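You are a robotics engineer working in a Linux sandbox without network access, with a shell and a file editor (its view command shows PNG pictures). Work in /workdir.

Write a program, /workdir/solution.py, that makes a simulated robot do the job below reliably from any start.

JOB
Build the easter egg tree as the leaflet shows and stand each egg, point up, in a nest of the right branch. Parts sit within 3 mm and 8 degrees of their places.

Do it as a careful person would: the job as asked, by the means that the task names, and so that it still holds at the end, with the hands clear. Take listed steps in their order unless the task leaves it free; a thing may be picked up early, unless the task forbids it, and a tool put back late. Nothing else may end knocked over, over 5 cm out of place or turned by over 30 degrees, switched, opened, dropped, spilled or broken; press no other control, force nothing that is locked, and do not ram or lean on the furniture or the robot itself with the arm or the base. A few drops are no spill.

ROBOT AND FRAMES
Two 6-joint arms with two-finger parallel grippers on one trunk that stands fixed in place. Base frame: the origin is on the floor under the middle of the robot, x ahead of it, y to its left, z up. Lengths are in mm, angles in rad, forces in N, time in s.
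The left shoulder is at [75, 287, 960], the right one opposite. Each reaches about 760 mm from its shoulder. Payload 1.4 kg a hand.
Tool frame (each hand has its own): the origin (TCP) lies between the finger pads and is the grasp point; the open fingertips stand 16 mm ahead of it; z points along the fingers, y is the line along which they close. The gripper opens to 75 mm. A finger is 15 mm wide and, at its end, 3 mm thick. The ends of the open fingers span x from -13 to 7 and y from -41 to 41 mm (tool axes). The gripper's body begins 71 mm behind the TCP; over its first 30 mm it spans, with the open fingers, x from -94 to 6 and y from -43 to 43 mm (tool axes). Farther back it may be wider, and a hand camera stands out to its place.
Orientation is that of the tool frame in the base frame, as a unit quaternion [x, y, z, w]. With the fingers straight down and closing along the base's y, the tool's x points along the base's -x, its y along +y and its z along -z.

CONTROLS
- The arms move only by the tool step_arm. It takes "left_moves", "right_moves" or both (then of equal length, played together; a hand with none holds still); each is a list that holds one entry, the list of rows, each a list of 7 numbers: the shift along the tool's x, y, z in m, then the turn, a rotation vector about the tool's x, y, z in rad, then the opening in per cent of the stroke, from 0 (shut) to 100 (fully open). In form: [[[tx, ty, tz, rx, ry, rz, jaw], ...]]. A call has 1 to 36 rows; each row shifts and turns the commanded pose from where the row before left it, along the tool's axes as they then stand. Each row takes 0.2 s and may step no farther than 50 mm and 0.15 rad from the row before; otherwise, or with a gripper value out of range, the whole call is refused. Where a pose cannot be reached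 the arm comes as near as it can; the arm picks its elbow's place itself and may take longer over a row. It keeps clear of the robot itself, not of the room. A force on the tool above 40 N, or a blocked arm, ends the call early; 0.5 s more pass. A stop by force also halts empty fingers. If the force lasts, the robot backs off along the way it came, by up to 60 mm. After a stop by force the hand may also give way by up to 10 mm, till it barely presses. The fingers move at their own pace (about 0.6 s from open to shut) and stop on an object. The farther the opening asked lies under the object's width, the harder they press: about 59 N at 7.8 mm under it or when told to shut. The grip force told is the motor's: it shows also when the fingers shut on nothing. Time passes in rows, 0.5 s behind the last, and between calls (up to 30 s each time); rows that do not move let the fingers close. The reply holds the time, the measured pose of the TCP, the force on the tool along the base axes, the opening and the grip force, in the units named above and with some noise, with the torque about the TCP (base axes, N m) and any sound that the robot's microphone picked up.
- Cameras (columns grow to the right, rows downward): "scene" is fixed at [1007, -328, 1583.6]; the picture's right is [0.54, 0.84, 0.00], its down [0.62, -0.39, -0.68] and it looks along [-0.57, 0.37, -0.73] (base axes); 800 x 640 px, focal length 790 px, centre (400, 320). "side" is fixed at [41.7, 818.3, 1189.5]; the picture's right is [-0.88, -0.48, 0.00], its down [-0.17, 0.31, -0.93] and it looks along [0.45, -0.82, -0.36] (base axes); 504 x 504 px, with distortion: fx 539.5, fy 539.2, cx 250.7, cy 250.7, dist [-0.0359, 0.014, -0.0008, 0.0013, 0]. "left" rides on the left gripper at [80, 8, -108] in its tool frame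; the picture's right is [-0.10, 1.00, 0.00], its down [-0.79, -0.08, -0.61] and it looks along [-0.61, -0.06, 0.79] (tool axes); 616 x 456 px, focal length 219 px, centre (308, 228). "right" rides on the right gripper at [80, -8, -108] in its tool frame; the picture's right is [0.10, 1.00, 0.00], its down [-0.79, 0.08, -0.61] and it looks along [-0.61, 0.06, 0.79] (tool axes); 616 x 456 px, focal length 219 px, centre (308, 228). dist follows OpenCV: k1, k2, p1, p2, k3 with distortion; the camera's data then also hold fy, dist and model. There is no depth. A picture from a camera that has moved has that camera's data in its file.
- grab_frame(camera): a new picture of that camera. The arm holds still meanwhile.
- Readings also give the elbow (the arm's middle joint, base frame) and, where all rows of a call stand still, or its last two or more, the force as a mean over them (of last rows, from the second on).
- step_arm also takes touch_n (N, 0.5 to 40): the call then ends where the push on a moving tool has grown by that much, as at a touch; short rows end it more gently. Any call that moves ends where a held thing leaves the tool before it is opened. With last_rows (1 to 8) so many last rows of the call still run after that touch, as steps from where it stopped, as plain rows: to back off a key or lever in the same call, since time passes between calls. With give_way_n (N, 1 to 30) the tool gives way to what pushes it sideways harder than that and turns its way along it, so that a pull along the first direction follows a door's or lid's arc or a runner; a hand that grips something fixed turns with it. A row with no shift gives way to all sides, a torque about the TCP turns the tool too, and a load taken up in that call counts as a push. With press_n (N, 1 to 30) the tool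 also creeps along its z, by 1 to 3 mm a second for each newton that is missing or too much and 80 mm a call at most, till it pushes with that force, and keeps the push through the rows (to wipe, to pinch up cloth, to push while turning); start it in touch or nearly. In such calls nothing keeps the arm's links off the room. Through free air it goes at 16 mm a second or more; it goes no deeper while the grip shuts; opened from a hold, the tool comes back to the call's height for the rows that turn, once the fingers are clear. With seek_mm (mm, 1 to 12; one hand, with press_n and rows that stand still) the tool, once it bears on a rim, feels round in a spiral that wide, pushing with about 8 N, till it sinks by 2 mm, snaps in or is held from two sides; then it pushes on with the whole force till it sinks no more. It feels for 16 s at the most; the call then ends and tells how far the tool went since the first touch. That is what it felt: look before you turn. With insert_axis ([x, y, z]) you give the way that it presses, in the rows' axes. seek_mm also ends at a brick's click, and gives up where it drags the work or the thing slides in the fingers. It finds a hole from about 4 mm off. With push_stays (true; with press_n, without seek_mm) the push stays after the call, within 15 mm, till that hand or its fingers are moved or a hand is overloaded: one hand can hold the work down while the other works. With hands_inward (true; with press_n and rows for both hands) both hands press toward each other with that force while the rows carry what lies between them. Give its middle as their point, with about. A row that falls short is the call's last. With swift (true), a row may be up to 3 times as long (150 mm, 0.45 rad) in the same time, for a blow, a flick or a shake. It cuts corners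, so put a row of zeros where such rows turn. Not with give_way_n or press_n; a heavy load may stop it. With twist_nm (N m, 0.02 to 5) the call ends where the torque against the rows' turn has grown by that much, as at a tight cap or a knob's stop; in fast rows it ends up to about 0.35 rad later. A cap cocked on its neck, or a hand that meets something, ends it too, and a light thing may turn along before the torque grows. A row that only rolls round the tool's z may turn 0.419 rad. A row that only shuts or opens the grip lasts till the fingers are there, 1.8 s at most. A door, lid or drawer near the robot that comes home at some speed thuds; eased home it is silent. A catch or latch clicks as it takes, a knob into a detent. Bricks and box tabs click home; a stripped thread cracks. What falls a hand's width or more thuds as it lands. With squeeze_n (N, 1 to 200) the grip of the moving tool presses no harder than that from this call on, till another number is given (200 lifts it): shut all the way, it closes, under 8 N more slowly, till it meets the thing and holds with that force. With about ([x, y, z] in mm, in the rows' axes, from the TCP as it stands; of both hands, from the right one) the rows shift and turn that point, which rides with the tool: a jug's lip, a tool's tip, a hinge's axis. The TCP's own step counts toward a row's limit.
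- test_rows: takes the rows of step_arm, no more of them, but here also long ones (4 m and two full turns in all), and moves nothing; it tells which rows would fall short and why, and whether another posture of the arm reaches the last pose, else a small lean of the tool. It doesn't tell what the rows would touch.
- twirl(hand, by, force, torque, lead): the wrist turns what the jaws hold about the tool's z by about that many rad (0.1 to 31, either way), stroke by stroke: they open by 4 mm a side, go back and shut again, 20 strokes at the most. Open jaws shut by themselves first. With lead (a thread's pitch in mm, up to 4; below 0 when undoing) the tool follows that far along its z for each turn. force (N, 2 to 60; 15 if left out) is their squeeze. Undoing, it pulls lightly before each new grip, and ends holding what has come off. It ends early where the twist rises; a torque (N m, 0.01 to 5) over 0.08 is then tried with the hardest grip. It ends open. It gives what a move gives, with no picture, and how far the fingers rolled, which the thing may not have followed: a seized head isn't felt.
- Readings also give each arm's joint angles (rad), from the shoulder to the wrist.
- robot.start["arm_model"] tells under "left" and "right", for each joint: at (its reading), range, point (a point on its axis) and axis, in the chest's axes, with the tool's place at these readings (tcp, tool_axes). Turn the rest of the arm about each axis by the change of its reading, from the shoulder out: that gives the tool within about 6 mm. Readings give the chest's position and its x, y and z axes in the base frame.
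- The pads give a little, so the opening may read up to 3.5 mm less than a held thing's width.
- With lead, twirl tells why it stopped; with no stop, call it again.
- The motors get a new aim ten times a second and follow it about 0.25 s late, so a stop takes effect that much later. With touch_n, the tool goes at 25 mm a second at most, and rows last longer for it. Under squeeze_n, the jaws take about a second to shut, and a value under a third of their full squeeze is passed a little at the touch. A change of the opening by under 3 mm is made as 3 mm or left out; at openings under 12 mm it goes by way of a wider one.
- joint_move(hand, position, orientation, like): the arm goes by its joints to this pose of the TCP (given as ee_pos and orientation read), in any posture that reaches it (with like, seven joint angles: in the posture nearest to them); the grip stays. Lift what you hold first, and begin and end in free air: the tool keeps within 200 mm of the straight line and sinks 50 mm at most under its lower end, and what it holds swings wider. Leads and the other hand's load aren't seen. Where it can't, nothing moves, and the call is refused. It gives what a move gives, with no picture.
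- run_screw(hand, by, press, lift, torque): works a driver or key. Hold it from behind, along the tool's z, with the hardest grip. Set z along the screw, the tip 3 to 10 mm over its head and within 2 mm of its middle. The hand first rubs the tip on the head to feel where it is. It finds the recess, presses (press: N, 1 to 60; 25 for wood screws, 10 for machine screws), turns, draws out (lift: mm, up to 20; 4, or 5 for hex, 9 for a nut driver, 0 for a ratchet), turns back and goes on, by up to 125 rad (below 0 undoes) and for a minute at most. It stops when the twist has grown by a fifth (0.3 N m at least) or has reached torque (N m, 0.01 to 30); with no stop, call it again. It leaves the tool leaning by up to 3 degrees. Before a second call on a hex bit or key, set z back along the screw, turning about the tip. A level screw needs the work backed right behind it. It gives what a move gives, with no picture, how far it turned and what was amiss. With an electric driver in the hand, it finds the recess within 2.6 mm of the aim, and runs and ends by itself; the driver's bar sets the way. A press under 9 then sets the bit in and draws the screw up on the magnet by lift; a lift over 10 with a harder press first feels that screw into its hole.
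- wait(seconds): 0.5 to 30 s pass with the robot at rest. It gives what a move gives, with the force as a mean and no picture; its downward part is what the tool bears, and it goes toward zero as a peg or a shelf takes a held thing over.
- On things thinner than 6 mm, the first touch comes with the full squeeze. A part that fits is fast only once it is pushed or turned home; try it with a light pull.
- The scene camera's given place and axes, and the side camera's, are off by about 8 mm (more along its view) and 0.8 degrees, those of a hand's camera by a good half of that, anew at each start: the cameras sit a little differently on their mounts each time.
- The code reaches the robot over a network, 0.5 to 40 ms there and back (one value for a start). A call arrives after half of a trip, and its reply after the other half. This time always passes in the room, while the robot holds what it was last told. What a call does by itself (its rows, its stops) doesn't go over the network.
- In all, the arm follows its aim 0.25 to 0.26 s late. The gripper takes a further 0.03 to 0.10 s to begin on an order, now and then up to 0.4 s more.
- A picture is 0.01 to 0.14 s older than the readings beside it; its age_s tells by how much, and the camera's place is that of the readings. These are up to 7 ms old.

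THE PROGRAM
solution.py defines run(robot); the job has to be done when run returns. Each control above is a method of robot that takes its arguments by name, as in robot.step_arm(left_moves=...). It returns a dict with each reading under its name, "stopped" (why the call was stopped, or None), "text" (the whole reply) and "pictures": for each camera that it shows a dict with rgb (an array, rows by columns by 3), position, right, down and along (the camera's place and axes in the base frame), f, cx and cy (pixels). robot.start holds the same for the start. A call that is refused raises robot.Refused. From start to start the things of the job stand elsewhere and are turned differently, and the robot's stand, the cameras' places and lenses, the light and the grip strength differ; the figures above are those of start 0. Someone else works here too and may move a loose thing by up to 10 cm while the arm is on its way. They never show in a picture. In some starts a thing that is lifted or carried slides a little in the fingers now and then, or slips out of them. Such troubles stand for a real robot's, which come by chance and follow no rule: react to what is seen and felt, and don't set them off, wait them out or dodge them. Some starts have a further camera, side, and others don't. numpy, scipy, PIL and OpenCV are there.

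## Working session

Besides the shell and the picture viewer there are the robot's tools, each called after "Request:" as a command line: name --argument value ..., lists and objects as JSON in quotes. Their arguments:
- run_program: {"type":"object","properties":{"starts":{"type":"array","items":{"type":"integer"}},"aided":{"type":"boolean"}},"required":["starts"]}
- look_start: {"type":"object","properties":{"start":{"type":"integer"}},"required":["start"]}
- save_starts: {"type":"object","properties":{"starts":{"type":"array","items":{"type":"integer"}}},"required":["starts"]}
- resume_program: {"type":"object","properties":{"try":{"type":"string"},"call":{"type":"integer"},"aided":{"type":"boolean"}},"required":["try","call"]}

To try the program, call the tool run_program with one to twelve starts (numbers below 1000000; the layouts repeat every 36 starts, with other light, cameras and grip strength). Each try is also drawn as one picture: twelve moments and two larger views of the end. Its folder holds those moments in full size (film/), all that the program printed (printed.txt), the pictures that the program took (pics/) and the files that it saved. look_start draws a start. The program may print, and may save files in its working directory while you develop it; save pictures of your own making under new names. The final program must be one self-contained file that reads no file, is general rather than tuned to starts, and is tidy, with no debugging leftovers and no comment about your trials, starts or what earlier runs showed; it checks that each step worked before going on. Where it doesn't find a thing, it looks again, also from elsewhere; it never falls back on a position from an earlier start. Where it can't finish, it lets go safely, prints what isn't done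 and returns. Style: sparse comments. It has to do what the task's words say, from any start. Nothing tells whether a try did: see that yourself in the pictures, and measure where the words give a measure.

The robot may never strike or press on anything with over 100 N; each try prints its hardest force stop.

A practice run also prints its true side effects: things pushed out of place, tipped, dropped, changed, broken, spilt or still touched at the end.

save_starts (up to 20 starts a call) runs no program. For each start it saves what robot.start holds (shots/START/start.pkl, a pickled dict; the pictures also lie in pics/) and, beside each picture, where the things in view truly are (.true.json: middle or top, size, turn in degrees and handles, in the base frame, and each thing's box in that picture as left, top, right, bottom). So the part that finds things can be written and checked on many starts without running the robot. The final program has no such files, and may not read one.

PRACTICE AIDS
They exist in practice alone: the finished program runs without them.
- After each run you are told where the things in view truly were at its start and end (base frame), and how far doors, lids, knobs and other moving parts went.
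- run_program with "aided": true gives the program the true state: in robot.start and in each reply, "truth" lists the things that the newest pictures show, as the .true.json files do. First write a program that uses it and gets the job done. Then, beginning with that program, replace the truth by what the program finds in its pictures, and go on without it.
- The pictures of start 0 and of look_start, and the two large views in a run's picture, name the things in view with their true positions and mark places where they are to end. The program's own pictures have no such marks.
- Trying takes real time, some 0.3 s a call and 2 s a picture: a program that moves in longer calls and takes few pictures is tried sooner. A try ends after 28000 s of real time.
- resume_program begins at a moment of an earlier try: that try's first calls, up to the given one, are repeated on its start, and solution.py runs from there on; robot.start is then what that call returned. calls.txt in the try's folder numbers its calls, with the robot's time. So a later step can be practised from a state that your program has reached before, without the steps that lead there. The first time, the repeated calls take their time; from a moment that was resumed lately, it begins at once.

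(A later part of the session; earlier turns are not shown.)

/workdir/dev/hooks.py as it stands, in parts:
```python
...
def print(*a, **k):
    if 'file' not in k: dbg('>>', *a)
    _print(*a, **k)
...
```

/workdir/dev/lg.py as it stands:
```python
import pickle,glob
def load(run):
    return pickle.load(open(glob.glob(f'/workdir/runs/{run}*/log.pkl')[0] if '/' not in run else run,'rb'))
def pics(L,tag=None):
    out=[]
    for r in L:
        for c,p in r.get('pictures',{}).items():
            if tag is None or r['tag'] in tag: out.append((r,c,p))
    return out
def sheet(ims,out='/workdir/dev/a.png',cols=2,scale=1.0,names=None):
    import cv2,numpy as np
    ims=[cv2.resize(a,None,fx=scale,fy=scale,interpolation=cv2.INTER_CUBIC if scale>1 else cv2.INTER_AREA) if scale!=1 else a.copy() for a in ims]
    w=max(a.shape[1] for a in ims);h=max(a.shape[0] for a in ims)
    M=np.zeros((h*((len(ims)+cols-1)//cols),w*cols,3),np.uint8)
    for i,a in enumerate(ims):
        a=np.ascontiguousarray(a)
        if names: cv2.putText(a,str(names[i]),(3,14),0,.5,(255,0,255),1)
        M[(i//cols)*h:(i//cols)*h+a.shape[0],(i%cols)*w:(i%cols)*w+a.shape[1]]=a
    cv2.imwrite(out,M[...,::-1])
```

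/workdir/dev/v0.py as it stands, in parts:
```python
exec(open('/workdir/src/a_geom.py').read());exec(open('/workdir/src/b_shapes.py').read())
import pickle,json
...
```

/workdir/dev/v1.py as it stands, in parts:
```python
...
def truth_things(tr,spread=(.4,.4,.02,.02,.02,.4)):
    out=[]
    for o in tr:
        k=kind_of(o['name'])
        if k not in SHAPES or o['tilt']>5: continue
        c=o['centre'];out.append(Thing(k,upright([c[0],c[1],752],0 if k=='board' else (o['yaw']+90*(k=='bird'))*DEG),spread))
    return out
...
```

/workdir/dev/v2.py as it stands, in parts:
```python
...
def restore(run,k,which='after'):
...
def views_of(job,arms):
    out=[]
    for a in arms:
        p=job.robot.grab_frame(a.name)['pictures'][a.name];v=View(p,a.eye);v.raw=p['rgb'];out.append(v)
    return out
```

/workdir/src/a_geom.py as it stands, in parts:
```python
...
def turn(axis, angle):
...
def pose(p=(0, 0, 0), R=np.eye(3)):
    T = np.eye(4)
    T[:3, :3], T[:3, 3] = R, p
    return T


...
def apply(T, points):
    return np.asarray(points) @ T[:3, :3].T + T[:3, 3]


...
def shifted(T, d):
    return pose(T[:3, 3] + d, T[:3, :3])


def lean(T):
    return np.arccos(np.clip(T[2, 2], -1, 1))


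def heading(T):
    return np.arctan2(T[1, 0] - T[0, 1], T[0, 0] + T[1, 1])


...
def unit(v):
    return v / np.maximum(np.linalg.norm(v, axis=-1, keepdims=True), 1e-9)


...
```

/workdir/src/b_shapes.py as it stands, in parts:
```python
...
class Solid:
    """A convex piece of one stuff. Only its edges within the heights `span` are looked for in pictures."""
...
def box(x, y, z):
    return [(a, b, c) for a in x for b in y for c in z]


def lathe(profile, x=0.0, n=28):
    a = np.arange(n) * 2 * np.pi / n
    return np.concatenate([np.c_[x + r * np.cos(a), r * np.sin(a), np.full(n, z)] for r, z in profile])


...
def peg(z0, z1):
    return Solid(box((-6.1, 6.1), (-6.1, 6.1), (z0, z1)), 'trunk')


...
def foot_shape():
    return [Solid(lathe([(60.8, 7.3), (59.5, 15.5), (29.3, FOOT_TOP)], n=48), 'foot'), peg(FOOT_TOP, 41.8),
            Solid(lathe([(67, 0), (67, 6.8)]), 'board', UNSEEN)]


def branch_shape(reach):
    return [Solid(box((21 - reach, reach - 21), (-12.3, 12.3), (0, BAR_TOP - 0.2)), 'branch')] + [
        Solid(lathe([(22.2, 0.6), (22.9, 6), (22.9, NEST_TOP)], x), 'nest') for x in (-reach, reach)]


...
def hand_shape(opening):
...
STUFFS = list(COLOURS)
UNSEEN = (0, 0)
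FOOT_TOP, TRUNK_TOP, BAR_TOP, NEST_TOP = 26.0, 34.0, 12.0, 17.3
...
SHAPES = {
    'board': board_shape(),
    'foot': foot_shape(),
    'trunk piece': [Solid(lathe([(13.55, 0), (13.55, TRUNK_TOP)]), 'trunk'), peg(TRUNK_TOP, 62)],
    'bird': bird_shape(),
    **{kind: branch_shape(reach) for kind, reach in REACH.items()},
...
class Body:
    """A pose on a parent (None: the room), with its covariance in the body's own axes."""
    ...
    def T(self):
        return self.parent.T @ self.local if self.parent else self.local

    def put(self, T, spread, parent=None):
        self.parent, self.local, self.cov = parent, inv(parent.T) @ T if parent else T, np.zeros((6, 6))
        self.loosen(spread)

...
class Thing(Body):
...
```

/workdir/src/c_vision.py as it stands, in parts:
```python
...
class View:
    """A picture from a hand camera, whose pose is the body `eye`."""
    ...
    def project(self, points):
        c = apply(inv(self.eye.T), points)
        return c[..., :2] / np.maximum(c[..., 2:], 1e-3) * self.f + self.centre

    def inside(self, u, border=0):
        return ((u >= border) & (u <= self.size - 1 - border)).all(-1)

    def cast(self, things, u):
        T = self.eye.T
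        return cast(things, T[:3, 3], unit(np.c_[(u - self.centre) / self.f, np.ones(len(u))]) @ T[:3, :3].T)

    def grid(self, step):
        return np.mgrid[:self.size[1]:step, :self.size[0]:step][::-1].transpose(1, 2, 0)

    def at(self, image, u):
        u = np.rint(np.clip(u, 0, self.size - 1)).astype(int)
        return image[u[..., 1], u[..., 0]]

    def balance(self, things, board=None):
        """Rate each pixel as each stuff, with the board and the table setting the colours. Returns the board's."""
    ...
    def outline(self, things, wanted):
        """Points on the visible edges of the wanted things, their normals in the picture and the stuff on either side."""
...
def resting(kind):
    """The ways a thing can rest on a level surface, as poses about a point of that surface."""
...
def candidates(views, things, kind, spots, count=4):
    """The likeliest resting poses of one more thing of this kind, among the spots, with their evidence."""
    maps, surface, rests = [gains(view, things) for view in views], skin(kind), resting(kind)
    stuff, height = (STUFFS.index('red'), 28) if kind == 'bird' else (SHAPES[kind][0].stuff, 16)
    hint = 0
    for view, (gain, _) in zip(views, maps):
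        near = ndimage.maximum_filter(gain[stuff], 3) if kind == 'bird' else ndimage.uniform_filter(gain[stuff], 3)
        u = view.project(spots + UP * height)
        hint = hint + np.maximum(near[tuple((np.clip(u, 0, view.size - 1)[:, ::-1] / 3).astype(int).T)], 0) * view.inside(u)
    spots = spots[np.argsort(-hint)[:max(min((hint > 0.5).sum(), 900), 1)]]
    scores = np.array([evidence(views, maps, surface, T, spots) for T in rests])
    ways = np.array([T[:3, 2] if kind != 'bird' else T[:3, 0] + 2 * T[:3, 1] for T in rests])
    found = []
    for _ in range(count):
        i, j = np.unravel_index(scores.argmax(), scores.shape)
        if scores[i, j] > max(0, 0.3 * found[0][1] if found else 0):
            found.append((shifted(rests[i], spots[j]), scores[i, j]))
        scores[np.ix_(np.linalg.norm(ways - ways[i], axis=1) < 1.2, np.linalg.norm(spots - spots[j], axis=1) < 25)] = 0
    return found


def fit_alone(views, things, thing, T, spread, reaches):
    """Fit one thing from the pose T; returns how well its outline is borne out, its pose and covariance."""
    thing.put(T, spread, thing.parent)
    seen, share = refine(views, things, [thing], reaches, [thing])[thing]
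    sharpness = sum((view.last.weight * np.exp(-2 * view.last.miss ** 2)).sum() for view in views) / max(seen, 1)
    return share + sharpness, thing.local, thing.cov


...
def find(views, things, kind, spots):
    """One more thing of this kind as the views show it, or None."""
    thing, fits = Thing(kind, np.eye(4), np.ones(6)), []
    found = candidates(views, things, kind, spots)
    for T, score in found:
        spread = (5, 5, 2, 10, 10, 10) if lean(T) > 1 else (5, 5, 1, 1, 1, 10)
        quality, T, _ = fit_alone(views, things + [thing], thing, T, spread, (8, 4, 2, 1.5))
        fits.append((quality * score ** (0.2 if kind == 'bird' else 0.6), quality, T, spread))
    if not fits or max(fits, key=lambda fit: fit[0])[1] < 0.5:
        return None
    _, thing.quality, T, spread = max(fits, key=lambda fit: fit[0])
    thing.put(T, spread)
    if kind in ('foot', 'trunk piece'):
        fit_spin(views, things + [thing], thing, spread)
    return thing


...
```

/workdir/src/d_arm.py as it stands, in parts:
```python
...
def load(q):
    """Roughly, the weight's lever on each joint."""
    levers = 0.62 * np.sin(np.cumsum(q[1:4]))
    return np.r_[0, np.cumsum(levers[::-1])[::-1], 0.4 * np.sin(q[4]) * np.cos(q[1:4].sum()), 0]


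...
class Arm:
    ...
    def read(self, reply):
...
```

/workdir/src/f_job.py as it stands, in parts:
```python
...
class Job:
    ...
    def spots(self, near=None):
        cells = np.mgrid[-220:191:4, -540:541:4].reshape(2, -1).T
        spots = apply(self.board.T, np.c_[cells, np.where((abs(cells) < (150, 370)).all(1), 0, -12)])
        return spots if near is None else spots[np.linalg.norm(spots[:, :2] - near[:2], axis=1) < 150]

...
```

Request:
resume_program --try "006_start0" --call 53

```text
start 0: the program ran to its end; ended at 86 s after 4 calls; force stops 0; side effects: tree trunk3 is still touched; picture: runs/007_start0/film.png
truly, at the start (base frame, mm): trunk piece middle [317.0, -25.0, 783.0], turned 142.0 degrees; long branch middle [520.0, 285.0, 760.0], turned -90.0 degrees; red easter egg middle [520.0, -115.0, 779.0], turned -90.0 degrees; red easter egg middle [440.0, -115.0, 779.0], turned -90.0 degrees; trunk piece middle [340.0, -127.0, 783.0], turned -90.0 degrees; middle branch middle [440.0, 285.0, 760.0], turned -90.0 degrees; blue easter egg middle [520.0, -190.0, 779.0], turned -90.0 degrees; blue easter egg middle [440.0, -190.0, 779.0], turned -90.0 degrees; trunk piece middle [340.0, -189.0, 783.0], turned -90.0 degrees; short branch middle [360.0, 285.0, 760.0], turned -90.0 degrees; yellow easter egg middle [520.0, -265.0, 779.0], turned -90.0 degrees; yellow easter egg middle [440.0, -265.0, 779.0], turned -90.0 degrees; wooden bird middle [340.0, -260.0, 782.0], turned -90.0 degrees; egg tree foot middle [440.0, 60.0, 773.0], turned -90.0 degrees; pale work board middle [420.0, 60.0, 750.0], turned -90.0 degrees
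truly, at the end (base frame, mm): trunk piece middle [317.0, -25.0, 783.0], turned 142.0 degrees; long branch middle [520.0, 285.0, 760.0], turned -90.0 degrees; red easter egg middle [520.0, -115.0, 779.0], turned -90.0 degrees; red easter egg middle [440.0, -115.0, 779.0], turned -90.0 degrees; trunk piece middle [340.0, -127.0, 783.0], turned -90.0 degrees; middle branch middle [440.0, 285.0, 760.0], turned -90.0 degrees; blue easter egg middle [520.0, -190.0, 779.0], turned -90.0 degrees; blue easter egg middle [440.0, -190.0, 779.0], turned -90.0 degrees; trunk piece middle [440.0, 60.0, 809.0], turned -90.0 degrees; short branch middle [360.0, 285.0, 760.0], turned -90.0 degrees; yellow easter egg middle [520.0, -265.0, 779.0], turned -90.0 degrees; yellow easter egg middle [440.0, -265.0, 779.0], turned -90.0 degrees; wooden bird middle [283.0, -344.0, 752.0], turned -77.0 degrees; egg tree foot middle [440.0, 60.0, 773.0], turned -90.0 degrees; pale work board middle [420.0, 60.0, 750.0], turned -90.0 degrees; egg tree leaflet middle [774.0, 13.0, 873.0], turned -86.0 degrees
down8 [ 0.9  0.7 -7.4] [0.6, 1.2, 2.0] None 84.5 ["right joints allow a turn about the tool's z of"] 
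down8 [  0.6   1.1 -14.4] [0.1, 1.4, 2.6] None 85.9 ["right joints allow a turn about the tool's z of"]
```

```bash
cd /workdir && cat > dev/t19.py <<'EOF'
exec(open('/workdir/dev/v1.py').read())
C=pickle.load(open('/workdir/dev/cams2.pkl','rb'))
print(type(C),len(C)); k=list(C)[:3] if isinstance(C,dict) else None
print(k, (C[k[0]] if k else C[0]).__class__)
x=C[k[0]] if k else C[0]
print([ (type(a).__name__,getattr(a,'shape',a if not isinstance(a,(dict,list)) else len(a))) for a in (x.values() if isinstance(x,dict) else x)], list(x) if isinstance(x,dict) else '')
for r in ('004_start2','004_start4','004_start13','004_start27'):
    L=loadlog(r);print(r,[(i,r_['tag'],c[0]) for i,(r_,c,p) in enumerate(pics(L))])
EOF
cd dev && python3 t19.py | cut -c1-700
```

```text
<class 'list'> 123
None <class 'dict'>
[('int', 2), ('str', 'left'), ('str', 'start'), ('ndarray', (4, 4)), ('float64', ()), ('ndarray', (4, 4)), ('ndarray', (6,)), ('dict', 9), ('float', 75.0), ('list', 15), ('ndarray', (3,)), ('ndarray', (4, 4)), ('ndarray', (6, 6))] ['st', 'h', 'tag', 'T', 'f', 'Tr', 'q', 'p', 'w', 'tr', 'board', 'g', 'cov']
004_start2 [(0, 'start', 's'), (1, 'start', 'r'), (2, 'start', 'l'), (3, 'start', 's'), (4, 'survey', 'l'), (5, 'survey', 'r'), (6, 'survey', 's'), (7, 'r1', 'r'), (8, 'r2', 'r'), (9, 'r3', 'r'), (10, 'foot', 'r'), (11, 'foot0', 'r'), (12, 'foot90', 'r'), (13, 'lying', 'r'), (14, 'lying', 'r'), (15, 'lying', 'r'), (16, 'birdside', 'r'), (17, 'birdback', 'r'), (18, 'l1', 'l'), (19, 'l2', 'l'), (20, 'l3', 'l'), (21, 'foot', 'l'), (22, 'foot0', 'l'), (23, 'foot90', 'l'), (24, 'grip_side', 'l'), (25, 'grip_front', 'l'), (26, 'grip_front_shut', 'l'), (27, 'shut', 'r'), (28, '35', 'r'), (29, 'id', 'r'), (30, 'id', 'r')]
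004_start4 [(0, 'start', 's'), (1, 'start', 'r'), (2, 'start', 'l'), (3, 'start', 's'), (4, 'survey', 'l'), (5, 'survey', 'r'), (6, 'survey', 's'), (7, 'r1', 'r'), (8, 'r2', 'r'), (9, 'r3', 'r'), (10, 'foot', 'r'), (11, 'foot0', 'r'), (12, 'lying', 'r'), (13, 'lying', 'r'), (14, 'lying', 'r'), (15, 'lying', 'r'), (16, 'lying', 'r'), (17, 'lying', 'r'), (18, 'birdside', 'r'), (19, 'birdback', 'r'), (20, 'l1', 'l'), (21, 'l2', 'l'), (22, 'l3', 'l'), (23, 'foot', 'l'), (24, 'foot0', 'l'), (25, 'foot90', 'l')]
004_start13 [(0, 'start', 's'), (1, 'start', 'r'), (2, 'start', 'l'), (3, 'start', 's'), (4, 'survey', 'l'), (5, 'survey', 'r'), (6, 'survey', 's'), (7, 'r1', 'r'), (8, 'r2', 'r'), (9, 'r3', 'r'), (10, 'foot', 'r'), (11, 'foot0', 'r'), (12, 'foot90', 'r'), (13, 'lying', 'r'), (14, 'lying', 'r'), (15, 'lying', 'r'), (16, 'lying', 'r'), (17, 'lying', 'r'), (18, 'lying', 'r'), (19, 'birdback', 'r'), (20, 'l1', 'l'), (21, 'l2', 'l'), (22, 'l3', 'l'), (23, 'foot', 'l'), (24, 'foot0', 'l'), (25, 'foot90', 'l')]
004_start27 [(0, 'start', 's'), (1, 'start', 'r'), (2, 'start', 'l'), (3, 'start', 's'), (4, 'survey', 'l'), (5, 'survey', 'r'), (6, 'survey', 's'), (7, 'r1', 'r'), (8, 'r2', 'r'), (9, 'r3', 'r'), (10, 'foot', 'r'), (11, 'foot0', 'r'), (12, 'foot90', 'r'), (13, 'lying', 'r'), (14, 'lying', 'r'), (15, 'lying', 'r'), (16, 'lying', 'r'), (17, 'lying', 'r'), (18, 'lying', 'r'), (19, 'birdside', 'r'), (20, 'birdback', 'r'), (21, 'l1', 'l'), (22, 'l2', 'l'), (23, 'l3', 'l'), (24, 'foot', 'l'), (25, 'foot0', 'l'), (26, 'foot90', 'l')]
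```

```bash
cd /workdir && cat > dev/t20.py <<'EOF'
exec(open('/workdir/dev/v2.py').read())
C=pickle.load(open('/workdir/dev/cams2.pkl','rb'))
def rect(rgb,T,f,O,ex,ey,half=16,n=400,g=.7):
    a=(np.arange(n)+.5)/n*2*half-half
    P=O+a[None,:,None]*ex+a[:,None,None]*ey;c=apply(inv(T),P);u=np.float32(c[...,:2]/c[...,2:]*f+(307.5,227.5))
    im=cv2.remap(np.asarray(rgb),u,None,cv2.INTER_CUBIC).astype(float);im=(im-im.min())/(np.percentile(im,99)-im.min());im=np.uint8(255*np.clip(im,0,1)**g)
    for v in (-7,-6,0,6,7):
        k=int((v+half)/2/half*n)
        for s in (slice(0,25),slice(n-25,n)): im[k,s]=im[s,k]=(255,0,255)
    return im
ims=[];best=[]
for c in C:
    if c['h']!='left': continue
    for o in c['tr']:
        if 'branch' in o['name']:
            O=np.array([*o['centre'][:2],764.]);z=apply(inv(c['T']),O);d=c['T'][:3,3]-O
            if z[2]>0 and abs(z[0]/z[2])<1.2 and -.95<z[1]/z[2]<-.15: best.append((np.linalg.norm(d)/unit(d)[2],c,O,o['yaw']))
best.sort(key=lambda b:b[0])
for _,c,O,y in best[:3]:
    R=turn(2,y*DEG);ims.append(rect(c['p']['rgb'],c['T'],c['f'],O,R[:,0],R[:,1]))
R='006_start0'
for k in (7,10):
    job,arms=restore(R,k);vs=views_of(job,arms);F=job.tree[0].T
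    v=vs[1];ims.append(rect(v.raw,v.eye.T,v.f,apply(F,(-6,0,34)),F[:3,1],-F[:3,2]))
v=vs[0];ims.append(rect(v.raw,v.eye.T,v.f,apply(F,(0,-6,34)),F[:3,0],-F[:3,2]))
print(vs[0].eye.T[:3,3]-F[:3,3])
sheet(ims,cols=3)
EOF
python3 dev/t20.py
```

```text
[ -31.32 -112.04  157.16]
```

View /workdir/dev/a.png

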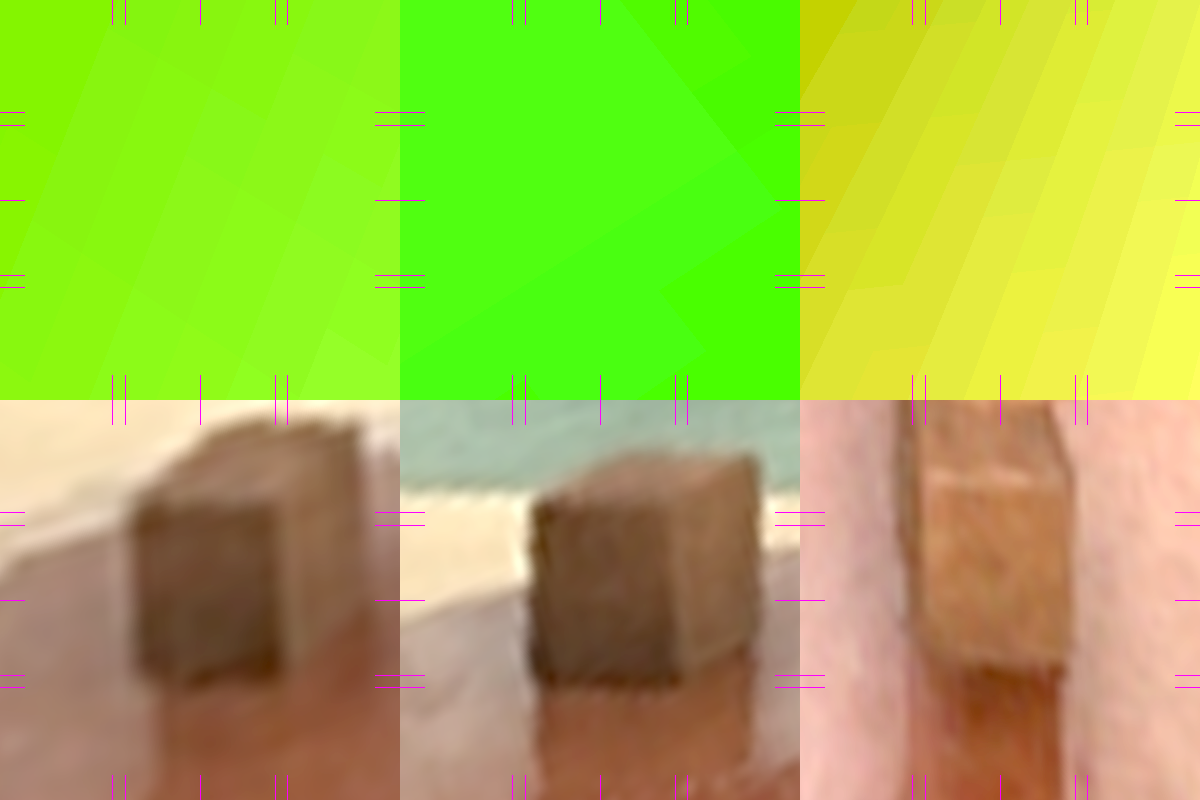

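```bash
cd /workdir && grep -n "cams2" dev/*.py | head -3; python3 - <<'EOF'
import pickle,numpy as np
np.set_printoptions(precision=2,suppress=True)
C=pickle.load(open('/workdir/dev/cams2.pkl','rb'))
for c in C[:60:7]: print(c['st'],c['h'],c['tag'],c['T'][:3,3],c['f'],c['p']['position'],c['board'])
EOF
```

```text
dev/t12.py:25:pickle.dump(out,open('cams2.pkl','wb'));print(np.sort([c['f'] for c in out])[:25])
dev/t13.py:4:C=[c for c in pickle.load(open('cams2.pkl','rb')) if c['f']>.7]
dev/t15.py:9:c=[c for c in pickle.load(open('cams2.pkl','rb')) if c['tag']=='grip_side'][0];T=c['T'];p=c['p'];print(c['f'],T[:3,3])
2 left start [ 190.21   72.7  1076.55] 0.8418604651162791 [ 187.7   63.7 1080.3] [0.13 0.32 5.14]
2 left foot90 [433.01 191.15 933.68] 0.8829113924050633 [424.3 191.6 939.3] [0.13 0.33 5.12]
2 right foot0 [288.35  51.58 908.32] 0.8787878787878788 [297.   37.4 906.8] [0.14 0.31 4.92]
2 right shut [ 317.81 -171.42  997.7 ] 0.8637015781922525 [ 337.6 -171.1 1002.7] [0.14 0.31 4.94]
4 left l2 [448.29 216.3  966.06] 0.915057915057915 [451.8 218.8 962.3] [0.1  0.27 5.1 ]
4 right r1 [ 418.53 -322.76  991.7 ] 0.888646288209607 [ 413.3 -316.6  991.5] [0.16 0.31 5.18]
4 right lying [304.45 -11.   952.62] 0.806949806949807 [290.1  -1.3 950. ] [0.16 0.31 5.15]
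13 left survey [ 229.34  210.87 1016.75] 0.8802816901408451 [ 233.8  213.4 1022.4] [0.14 0.36 5.15]
13 right start [ 238.24 -243.47 1091.2 ] 0.8713450292397661 [ 236.1 -244.9 1101.9] [0.16 0.61 5.14]
```

```bash
cd /workdir && sed -i "s/c\['T'\],c\['f'\],O/c['T'],c['p']['f'],O/; s/if c\['h'\]!='left': continue/if c['h']!='left' or c['f']<.8: continue/" dev/t20.py && python3 - <<'EOF'
s=open('/workdir/dev/t20.py').read()
s=s[:s.index("R='006_start0'")].replace("best[:3]","best[:4]").replace("R[:,0],R[:,1]))","R[:,0],R[:,1],16,300))")+"sheet(ims,cols=4)\n"
open('/workdir/dev/t20.py','w').write(s)
EOF
python3 dev/t20.py
```

```text
(no output)
```

View /workdir/dev/a.png

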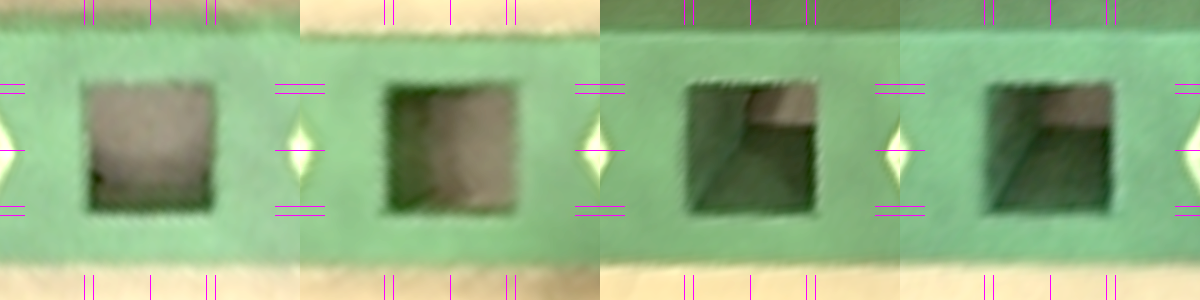

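```bash
cd /workdir && cat > dev/t21.py <<'EOF'
exec(open('/workdir/dev/v2.py').read())
C=pickle.load(open('/workdir/dev/cams2.pkl','rb'));ims=[];N=[]
for c in C:
    if c['h']!='right' or c['f']<.75 or c['tag'] not in('survey','r1','r2','start'): continue
    o=[o for o in c['tr'] if 'bird' in o['name']][0];z=apply(inv(c['T']),o['centre']);u=z[:2]/z[2]*c['p']['f']+(307.5,227.5);s=z[2]/c['p']['f']*200/110
    if not(0<u[0]<616 and 0<u[1]<456): continue
    ims.append(cv2.warpAffine(np.asarray(c['p']['rgb']),np.array([[s,0,100-u[0]*s],[0,s,100-u[1]*s]]),(200,200),flags=cv2.INTER_CUBIC));N.append(f"{c['st']} {c['tag']} {z[2]:.0f}")
sheet(ims[:18],cols=6,names=N)
EOF
python3 dev/t21.py
```

```text
(no output)
```

View /workdir/dev/a.png

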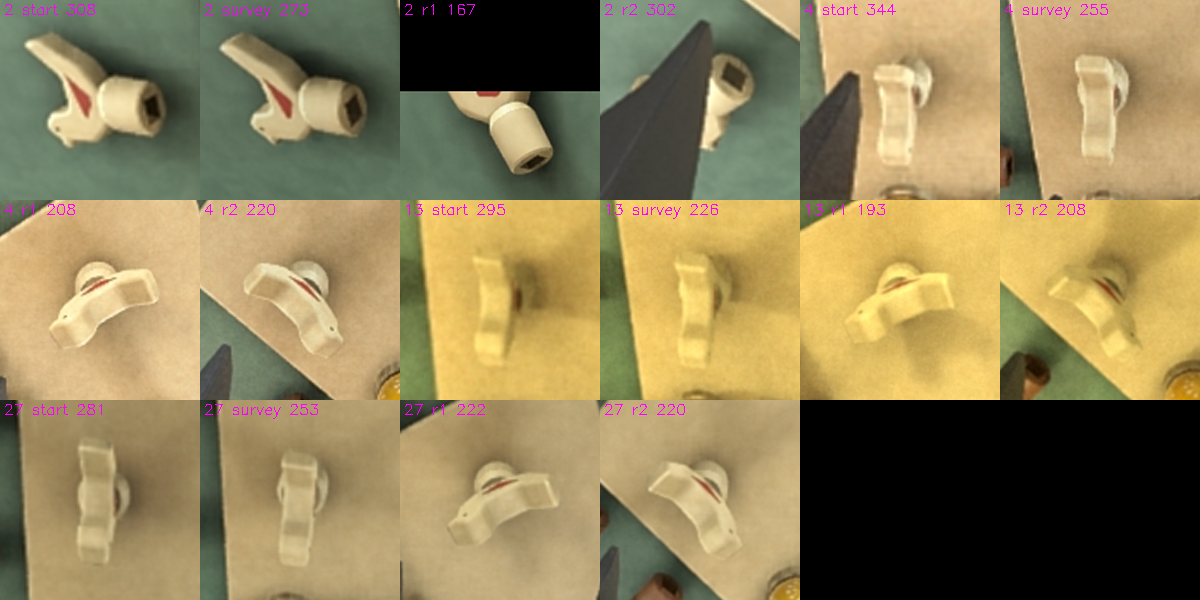

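```bash
cd /workdir && python3 - <<'EOF'
p='/workdir/src/c_vision.py';s=open(p).read()
s=s.replace('''    stuff, height = (STUFFS.index('red'), 28) if kind == 'bird' else (SHAPES[kind][0].stuff, 16)
    hint = 0
    for view, (gain, _) in zip(views, maps):
        near = ndimage.maximum_filter(gain[stuff], 3) if kind == 'bird' else ndimage.uniform_filter(gain[stuff], 3)
        u = view.project(spots + UP * height)
''','''    hint = 0
    for view, (gain, _) in zip(views, maps):
        near, u = ndimage.uniform_filter(gain[SHAPES[kind][0].stuff], 3), view.project(spots + UP * 16)
''')
s=s.replace("ways = np.array([T[:3, 2] if kind != 'bird' else T[:3, 0] + 2 * T[:3, 1] for T in rests])","ways = np.array([T[:3, 2] for T in rests])")
s=s.replace('''def fit_alone(''','''def bird_candidates(views, things, spots, count=5):
    """The bird has the board's colour: it is sought by crisp edges, brighter inside, that nothing else explains."""
    slopes, hint = [], 0
    for view in views:
        stuff = view.cast(things, view.grid(3).reshape(-1, 2))[2].reshape(view.grid(3).shape[:2])
        bare = (ndimage.maximum_filter(stuff, 3) == ndimage.minimum_filter(stuff, 3)) & (stuff < 2)
        bare = cv2.resize(np.uint8(bare), None, fx=3, fy=3, interpolation=cv2.INTER_NEAREST)[:view.size[1], :view.size[0]]
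        pale = ndimage.maximum_filter(view.odds[STUFFS.index('bird')] > view.odds[2:].max(0) / 2, 3)
        light = view.tone[..., 2]
        slope = np.dstack(np.gradient(ndimage.gaussian_filter(light, 0.8) - ndimage.gaussian_filter(light, 4))[::-1])
        size = np.linalg.norm(slope, axis=2)
        floor = 3 * np.median(size[bare * pale > 0]) + 0.002
        slopes.append(slope * (bare * pale * size / (size ** 2 + floor ** 2))[..., None])
        u = view.project(spots + UP * 30)
        hint = hint + view.at(ndimage.uniform_filter((slopes[-1] ** 2).sum(2), 21), u) * view.inside(u)
    bird, found = Thing('bird', np.eye(4), np.ones(6)), []
    shifts = np.mgrid[-24:25:2, -24:25:2, :1].reshape(3, -1).T
    for _ in range(7):
        spot = spots[hint.argmax()]
        hint = hint * (np.linalg.norm(spots - spot, axis=1) > 40)
        for rest in resting('bird'):
            bird.local, score = shifted(rest, spot), np.zeros(len(shifts))
            for view, slope in zip(views, slopes):
                m = view.outline([bird], [bird])
                inward = m.n * np.diff(m.sides > 0, axis=0).T * np.where(m.sides[1] > 0, 1, -1)[:, None]
                u = view.project(apply(bird.T, m.local) + shifts[:, None])
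                score += (view.at(slope, u) * inward).sum((1, 2)) / np.sqrt(abs(inward).sum() + 30)
            found.append((shifted(bird.T, shifts[score.argmax()]), score.max()))
    found.sort(key=lambda pair: -pair[1])
    return [(T, score) for T, score in found[:count] if score > 0]


def fit_alone(''')
s=s.replace("    found = candidates(views, things, kind, spots)\n    for T, score in found:","    for T, score in bird_candidates(views, things, spots) if kind == 'bird' else candidates(views, things, kind, spots):")
s=s.replace("quality * score ** (0.2 if kind == 'bird' else 0.6)","quality * score ** 0.6")
s=s.replace("thing.put(T, spread)\n    if kind in ('foot', 'trunk piece'):","thing.put(T, spread)\n    if kind == 'trunk piece':")
open(p,'w').write(s)
p='/workdir/src/b_shapes.py';s=open(p).read()
s=s.replace("""'foot'), peg(FOOT_TOP, 41.8),
            Solid(lathe([(67, 0), (67, 6.8)]), 'board', UNSEEN)]""","""'foot'), Solid(lathe([(67, 0), (67, 6.8)]), 'board', UNSEEN)]""")
s=s.replace("""    return [Solid(box((21 - reach, reach - 21), (-12.3, 12.3), (0, BAR_TOP - 0.2)), 'branch')] + [
        Solid(lathe([(22.2, 0.6), (22.9, 6), (22.9, NEST_TOP)], x), 'nest') for x in (-reach, reach)]""","""    bar = [box(side * np.array(x), side * np.array(y), (0, BAR_TOP - 0.2))
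           for side in (-1, 1) for x, y in (((7, reach - 21), (-12.3, 12.3)), ((-7, 7), (7, 12.3)))]
    return [Solid(points, 'branch') for points in bar] + [
        Solid(lathe([(22.2, 0.6), (22.9, 6), (22.9, NEST_TOP)], x), 'nest') for x in (-reach, reach)]""")
s=s.replace("    'foot': foot_shape(),\n","    'foot': foot_shape(),\n    'peg': [peg(FOOT_TOP + 1.2, 42)],\n")
open(p,'w').write(s)
EOF
cat > dev/t22.py <<'EOF'
exec(open('/workdir/dev/v2.py').read())
exec(open('/workdir/dev/v1.py').read().split("def kind_of")[1].split("def camT")[0].join(["def kind_of",""]))
C=pickle.load(open('/workdir/dev/cams2.pkl','rb'))
for c in C:
    if c['f']<.75 or c['h']!='right' or c['tag'] not in('survey','r1','r2','start','birdside','birdback','r3'): continue
    o=[o for o in c['tr'] if 'bird' in o['name']][0]
    things=[t for t in truth_things(c['tr']) if t.kind!='bird'];B=[t for t in things if t.kind=='board'][0]
    eye=Body(c['T']);hand=Thing('hand',c['T']@inv(c['g']) if 0 else c['T']@inv(inv(c['Tr'])@c['T']),np.ones(6));hand.solids=hand_shape(c['w'])
    hand.local=c['T']@inv(pose([80,-8,-108],Rotation.from_matrix(np.array([[.1,1,0],[-.79,.08,-.61],[-.61,.06,.79]]).T).as_matrix()));things.append(hand)
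    v=View(c['p'],eye);v.balance(things)
    if not v.inside(v.project(np.array(o['centre'],float)),15): continue
    g=np.mgrid[-200:161:4,-520:521:4].reshape(2,-1).T;spots=apply(B.T,np.c_[g,np.where((abs(g)<(150,370)).all(1),0,-12)])
    t0=time.time();cs=bird_candidates([v],things,spots);t=find([v],things,'bird',spots)
    print(c['st'],c['tag'],'true',o['centre'],o['yaw']+90,o['tilt'],'| s %.1f'%cs[0][1],None if t is None else (np.round(apply(t.T,(0,0,30))),round(heading(t.T)/DEG),round(lean(t.T)/DEG),round(t.quality,2)),'%.1fs'%(time.time()-t0))
EOF
export OMP_NUM_THREADS=1; python3 dev/t22.py | sed 's/np.float64//; s/array//'
```

```text
2 start true [370.0, -376.0, 752.0] 175.0 99 | s 3.7 (([ 371., -378.,  749.]), -1, 99, (1.35)) 3.6s
2 survey true [370.0, -376.0, 752.0] 175.0 99 | s 3.1 (([ 371., -378.,  750.]), -4, 99, (1.43)) 4.1s
2 r2 true [370.0, -376.0, 752.0] 175.0 99 | s 1.7 (([ 436., -197.,  782.]), -17, 0, (0.63)) 4.4s
2 birdback true [370.0, -376.0, 752.0] 175.0 99 | s 2.6 (([ 370., -377.,  751.]), -3, 100, (1.25)) 4.8s
4 start true [440.0, -260.0, 782.0] 0.0 0 | s 3.4 (([ 440., -260.,  782.]), 1, 0, (1.03)) 3.4s
4 survey true [440.0, -260.0, 782.0] 0.0 0 | s 3.9 (([ 440., -260.,  782.]), 1, 0, (0.93)) 3.8s
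4 r1 true [440.0, -260.0, 782.0] 0.0 0 | s 4.7 (([ 440., -260.,  782.]), 0, 0, (0.93)) 4.6s
4 r2 true [440.0, -260.0, 782.0] 0.0 0 | s 4.9 (([ 440., -260.,  782.]), 0, 0, (1.06)) 5.1s
4 r3 true [440.0, -260.0, 782.0] 0.0 0 | s 3.0 (([ 440., -260.,  782.]), 0, 0, (1.08)) 4.3s
4 birdback true [440.0, -260.0, 782.0] 0.0 0 | s 2.4 (([ 459., -260.,  760.]), -93, 100, (0.7)) 5.7s
13 start true [340.0, -310.0, 782.0] 0.0 0 | s 2.5 (([ 214., -318.,  770.]), -90, 1, (1.28)) 3.2s
13 survey true [340.0, -310.0, 782.0] 0.0 0 | s 2.7 (([ 329., -308.,  782.]), -178, 0, (0.59)) 3.8s
13 r1 true [340.0, -310.0, 782.0] 0.0 0 | s 4.0 (([ 341., -310.,  782.]), 0, 0, (0.77)) 4.4s
13 r2 true [340.0, -310.0, 782.0] 0.0 0 | s 1.7 (([ 350., -312.,  782.]), 151, 0, (0.6)) 5.2s
13 r3 true [340.0, -310.0, 782.0] 0.0 0 | s 1.8 (([ 352., -337.,  761.]), 72, 99, (0.57)) 5.0s
13 birdback true [340.0, -310.0, 782.0] 0.0 0 | s 2.2 (([ 341., -312.,  782.]), 7, 1, (0.57)) 5.2s
27 start true [290.0, -160.0, 782.0] 0.0 0 | s 4.2 (([ 291., -160.,  782.]), 0, 0, (0.94)) 3.5s
27 survey true [290.0, -160.0, 782.0] 0.0 0 | s 3.3 (([ 290., -159.,  782.]), 0, 0, (1.05)) 3.5s
27 r1 true [290.0, -160.0, 782.0] 0.0 0 | s 3.8 (([ 290., -160.,  782.]), 0, 0, (0.99)) 4.2s
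27 r2 true [290.0, -160.0, 782.0] 0.0 0 | s 4.8 (([ 290., -160.,  782.]), 0, 0, (0.98)) 4.8s
27 r3 true [290.0, -160.0, 782.0] 0.0 0 | s 2.8 (([ 290., -160.,  782.]), -1, 0, (1.12)) 3.9s
27 birdside true [290.0, -160.0, 782.0] 0.0 0 | s 2.3 (([163., 280., 755.]), 83, 89, (1.11)) 4.8s
```

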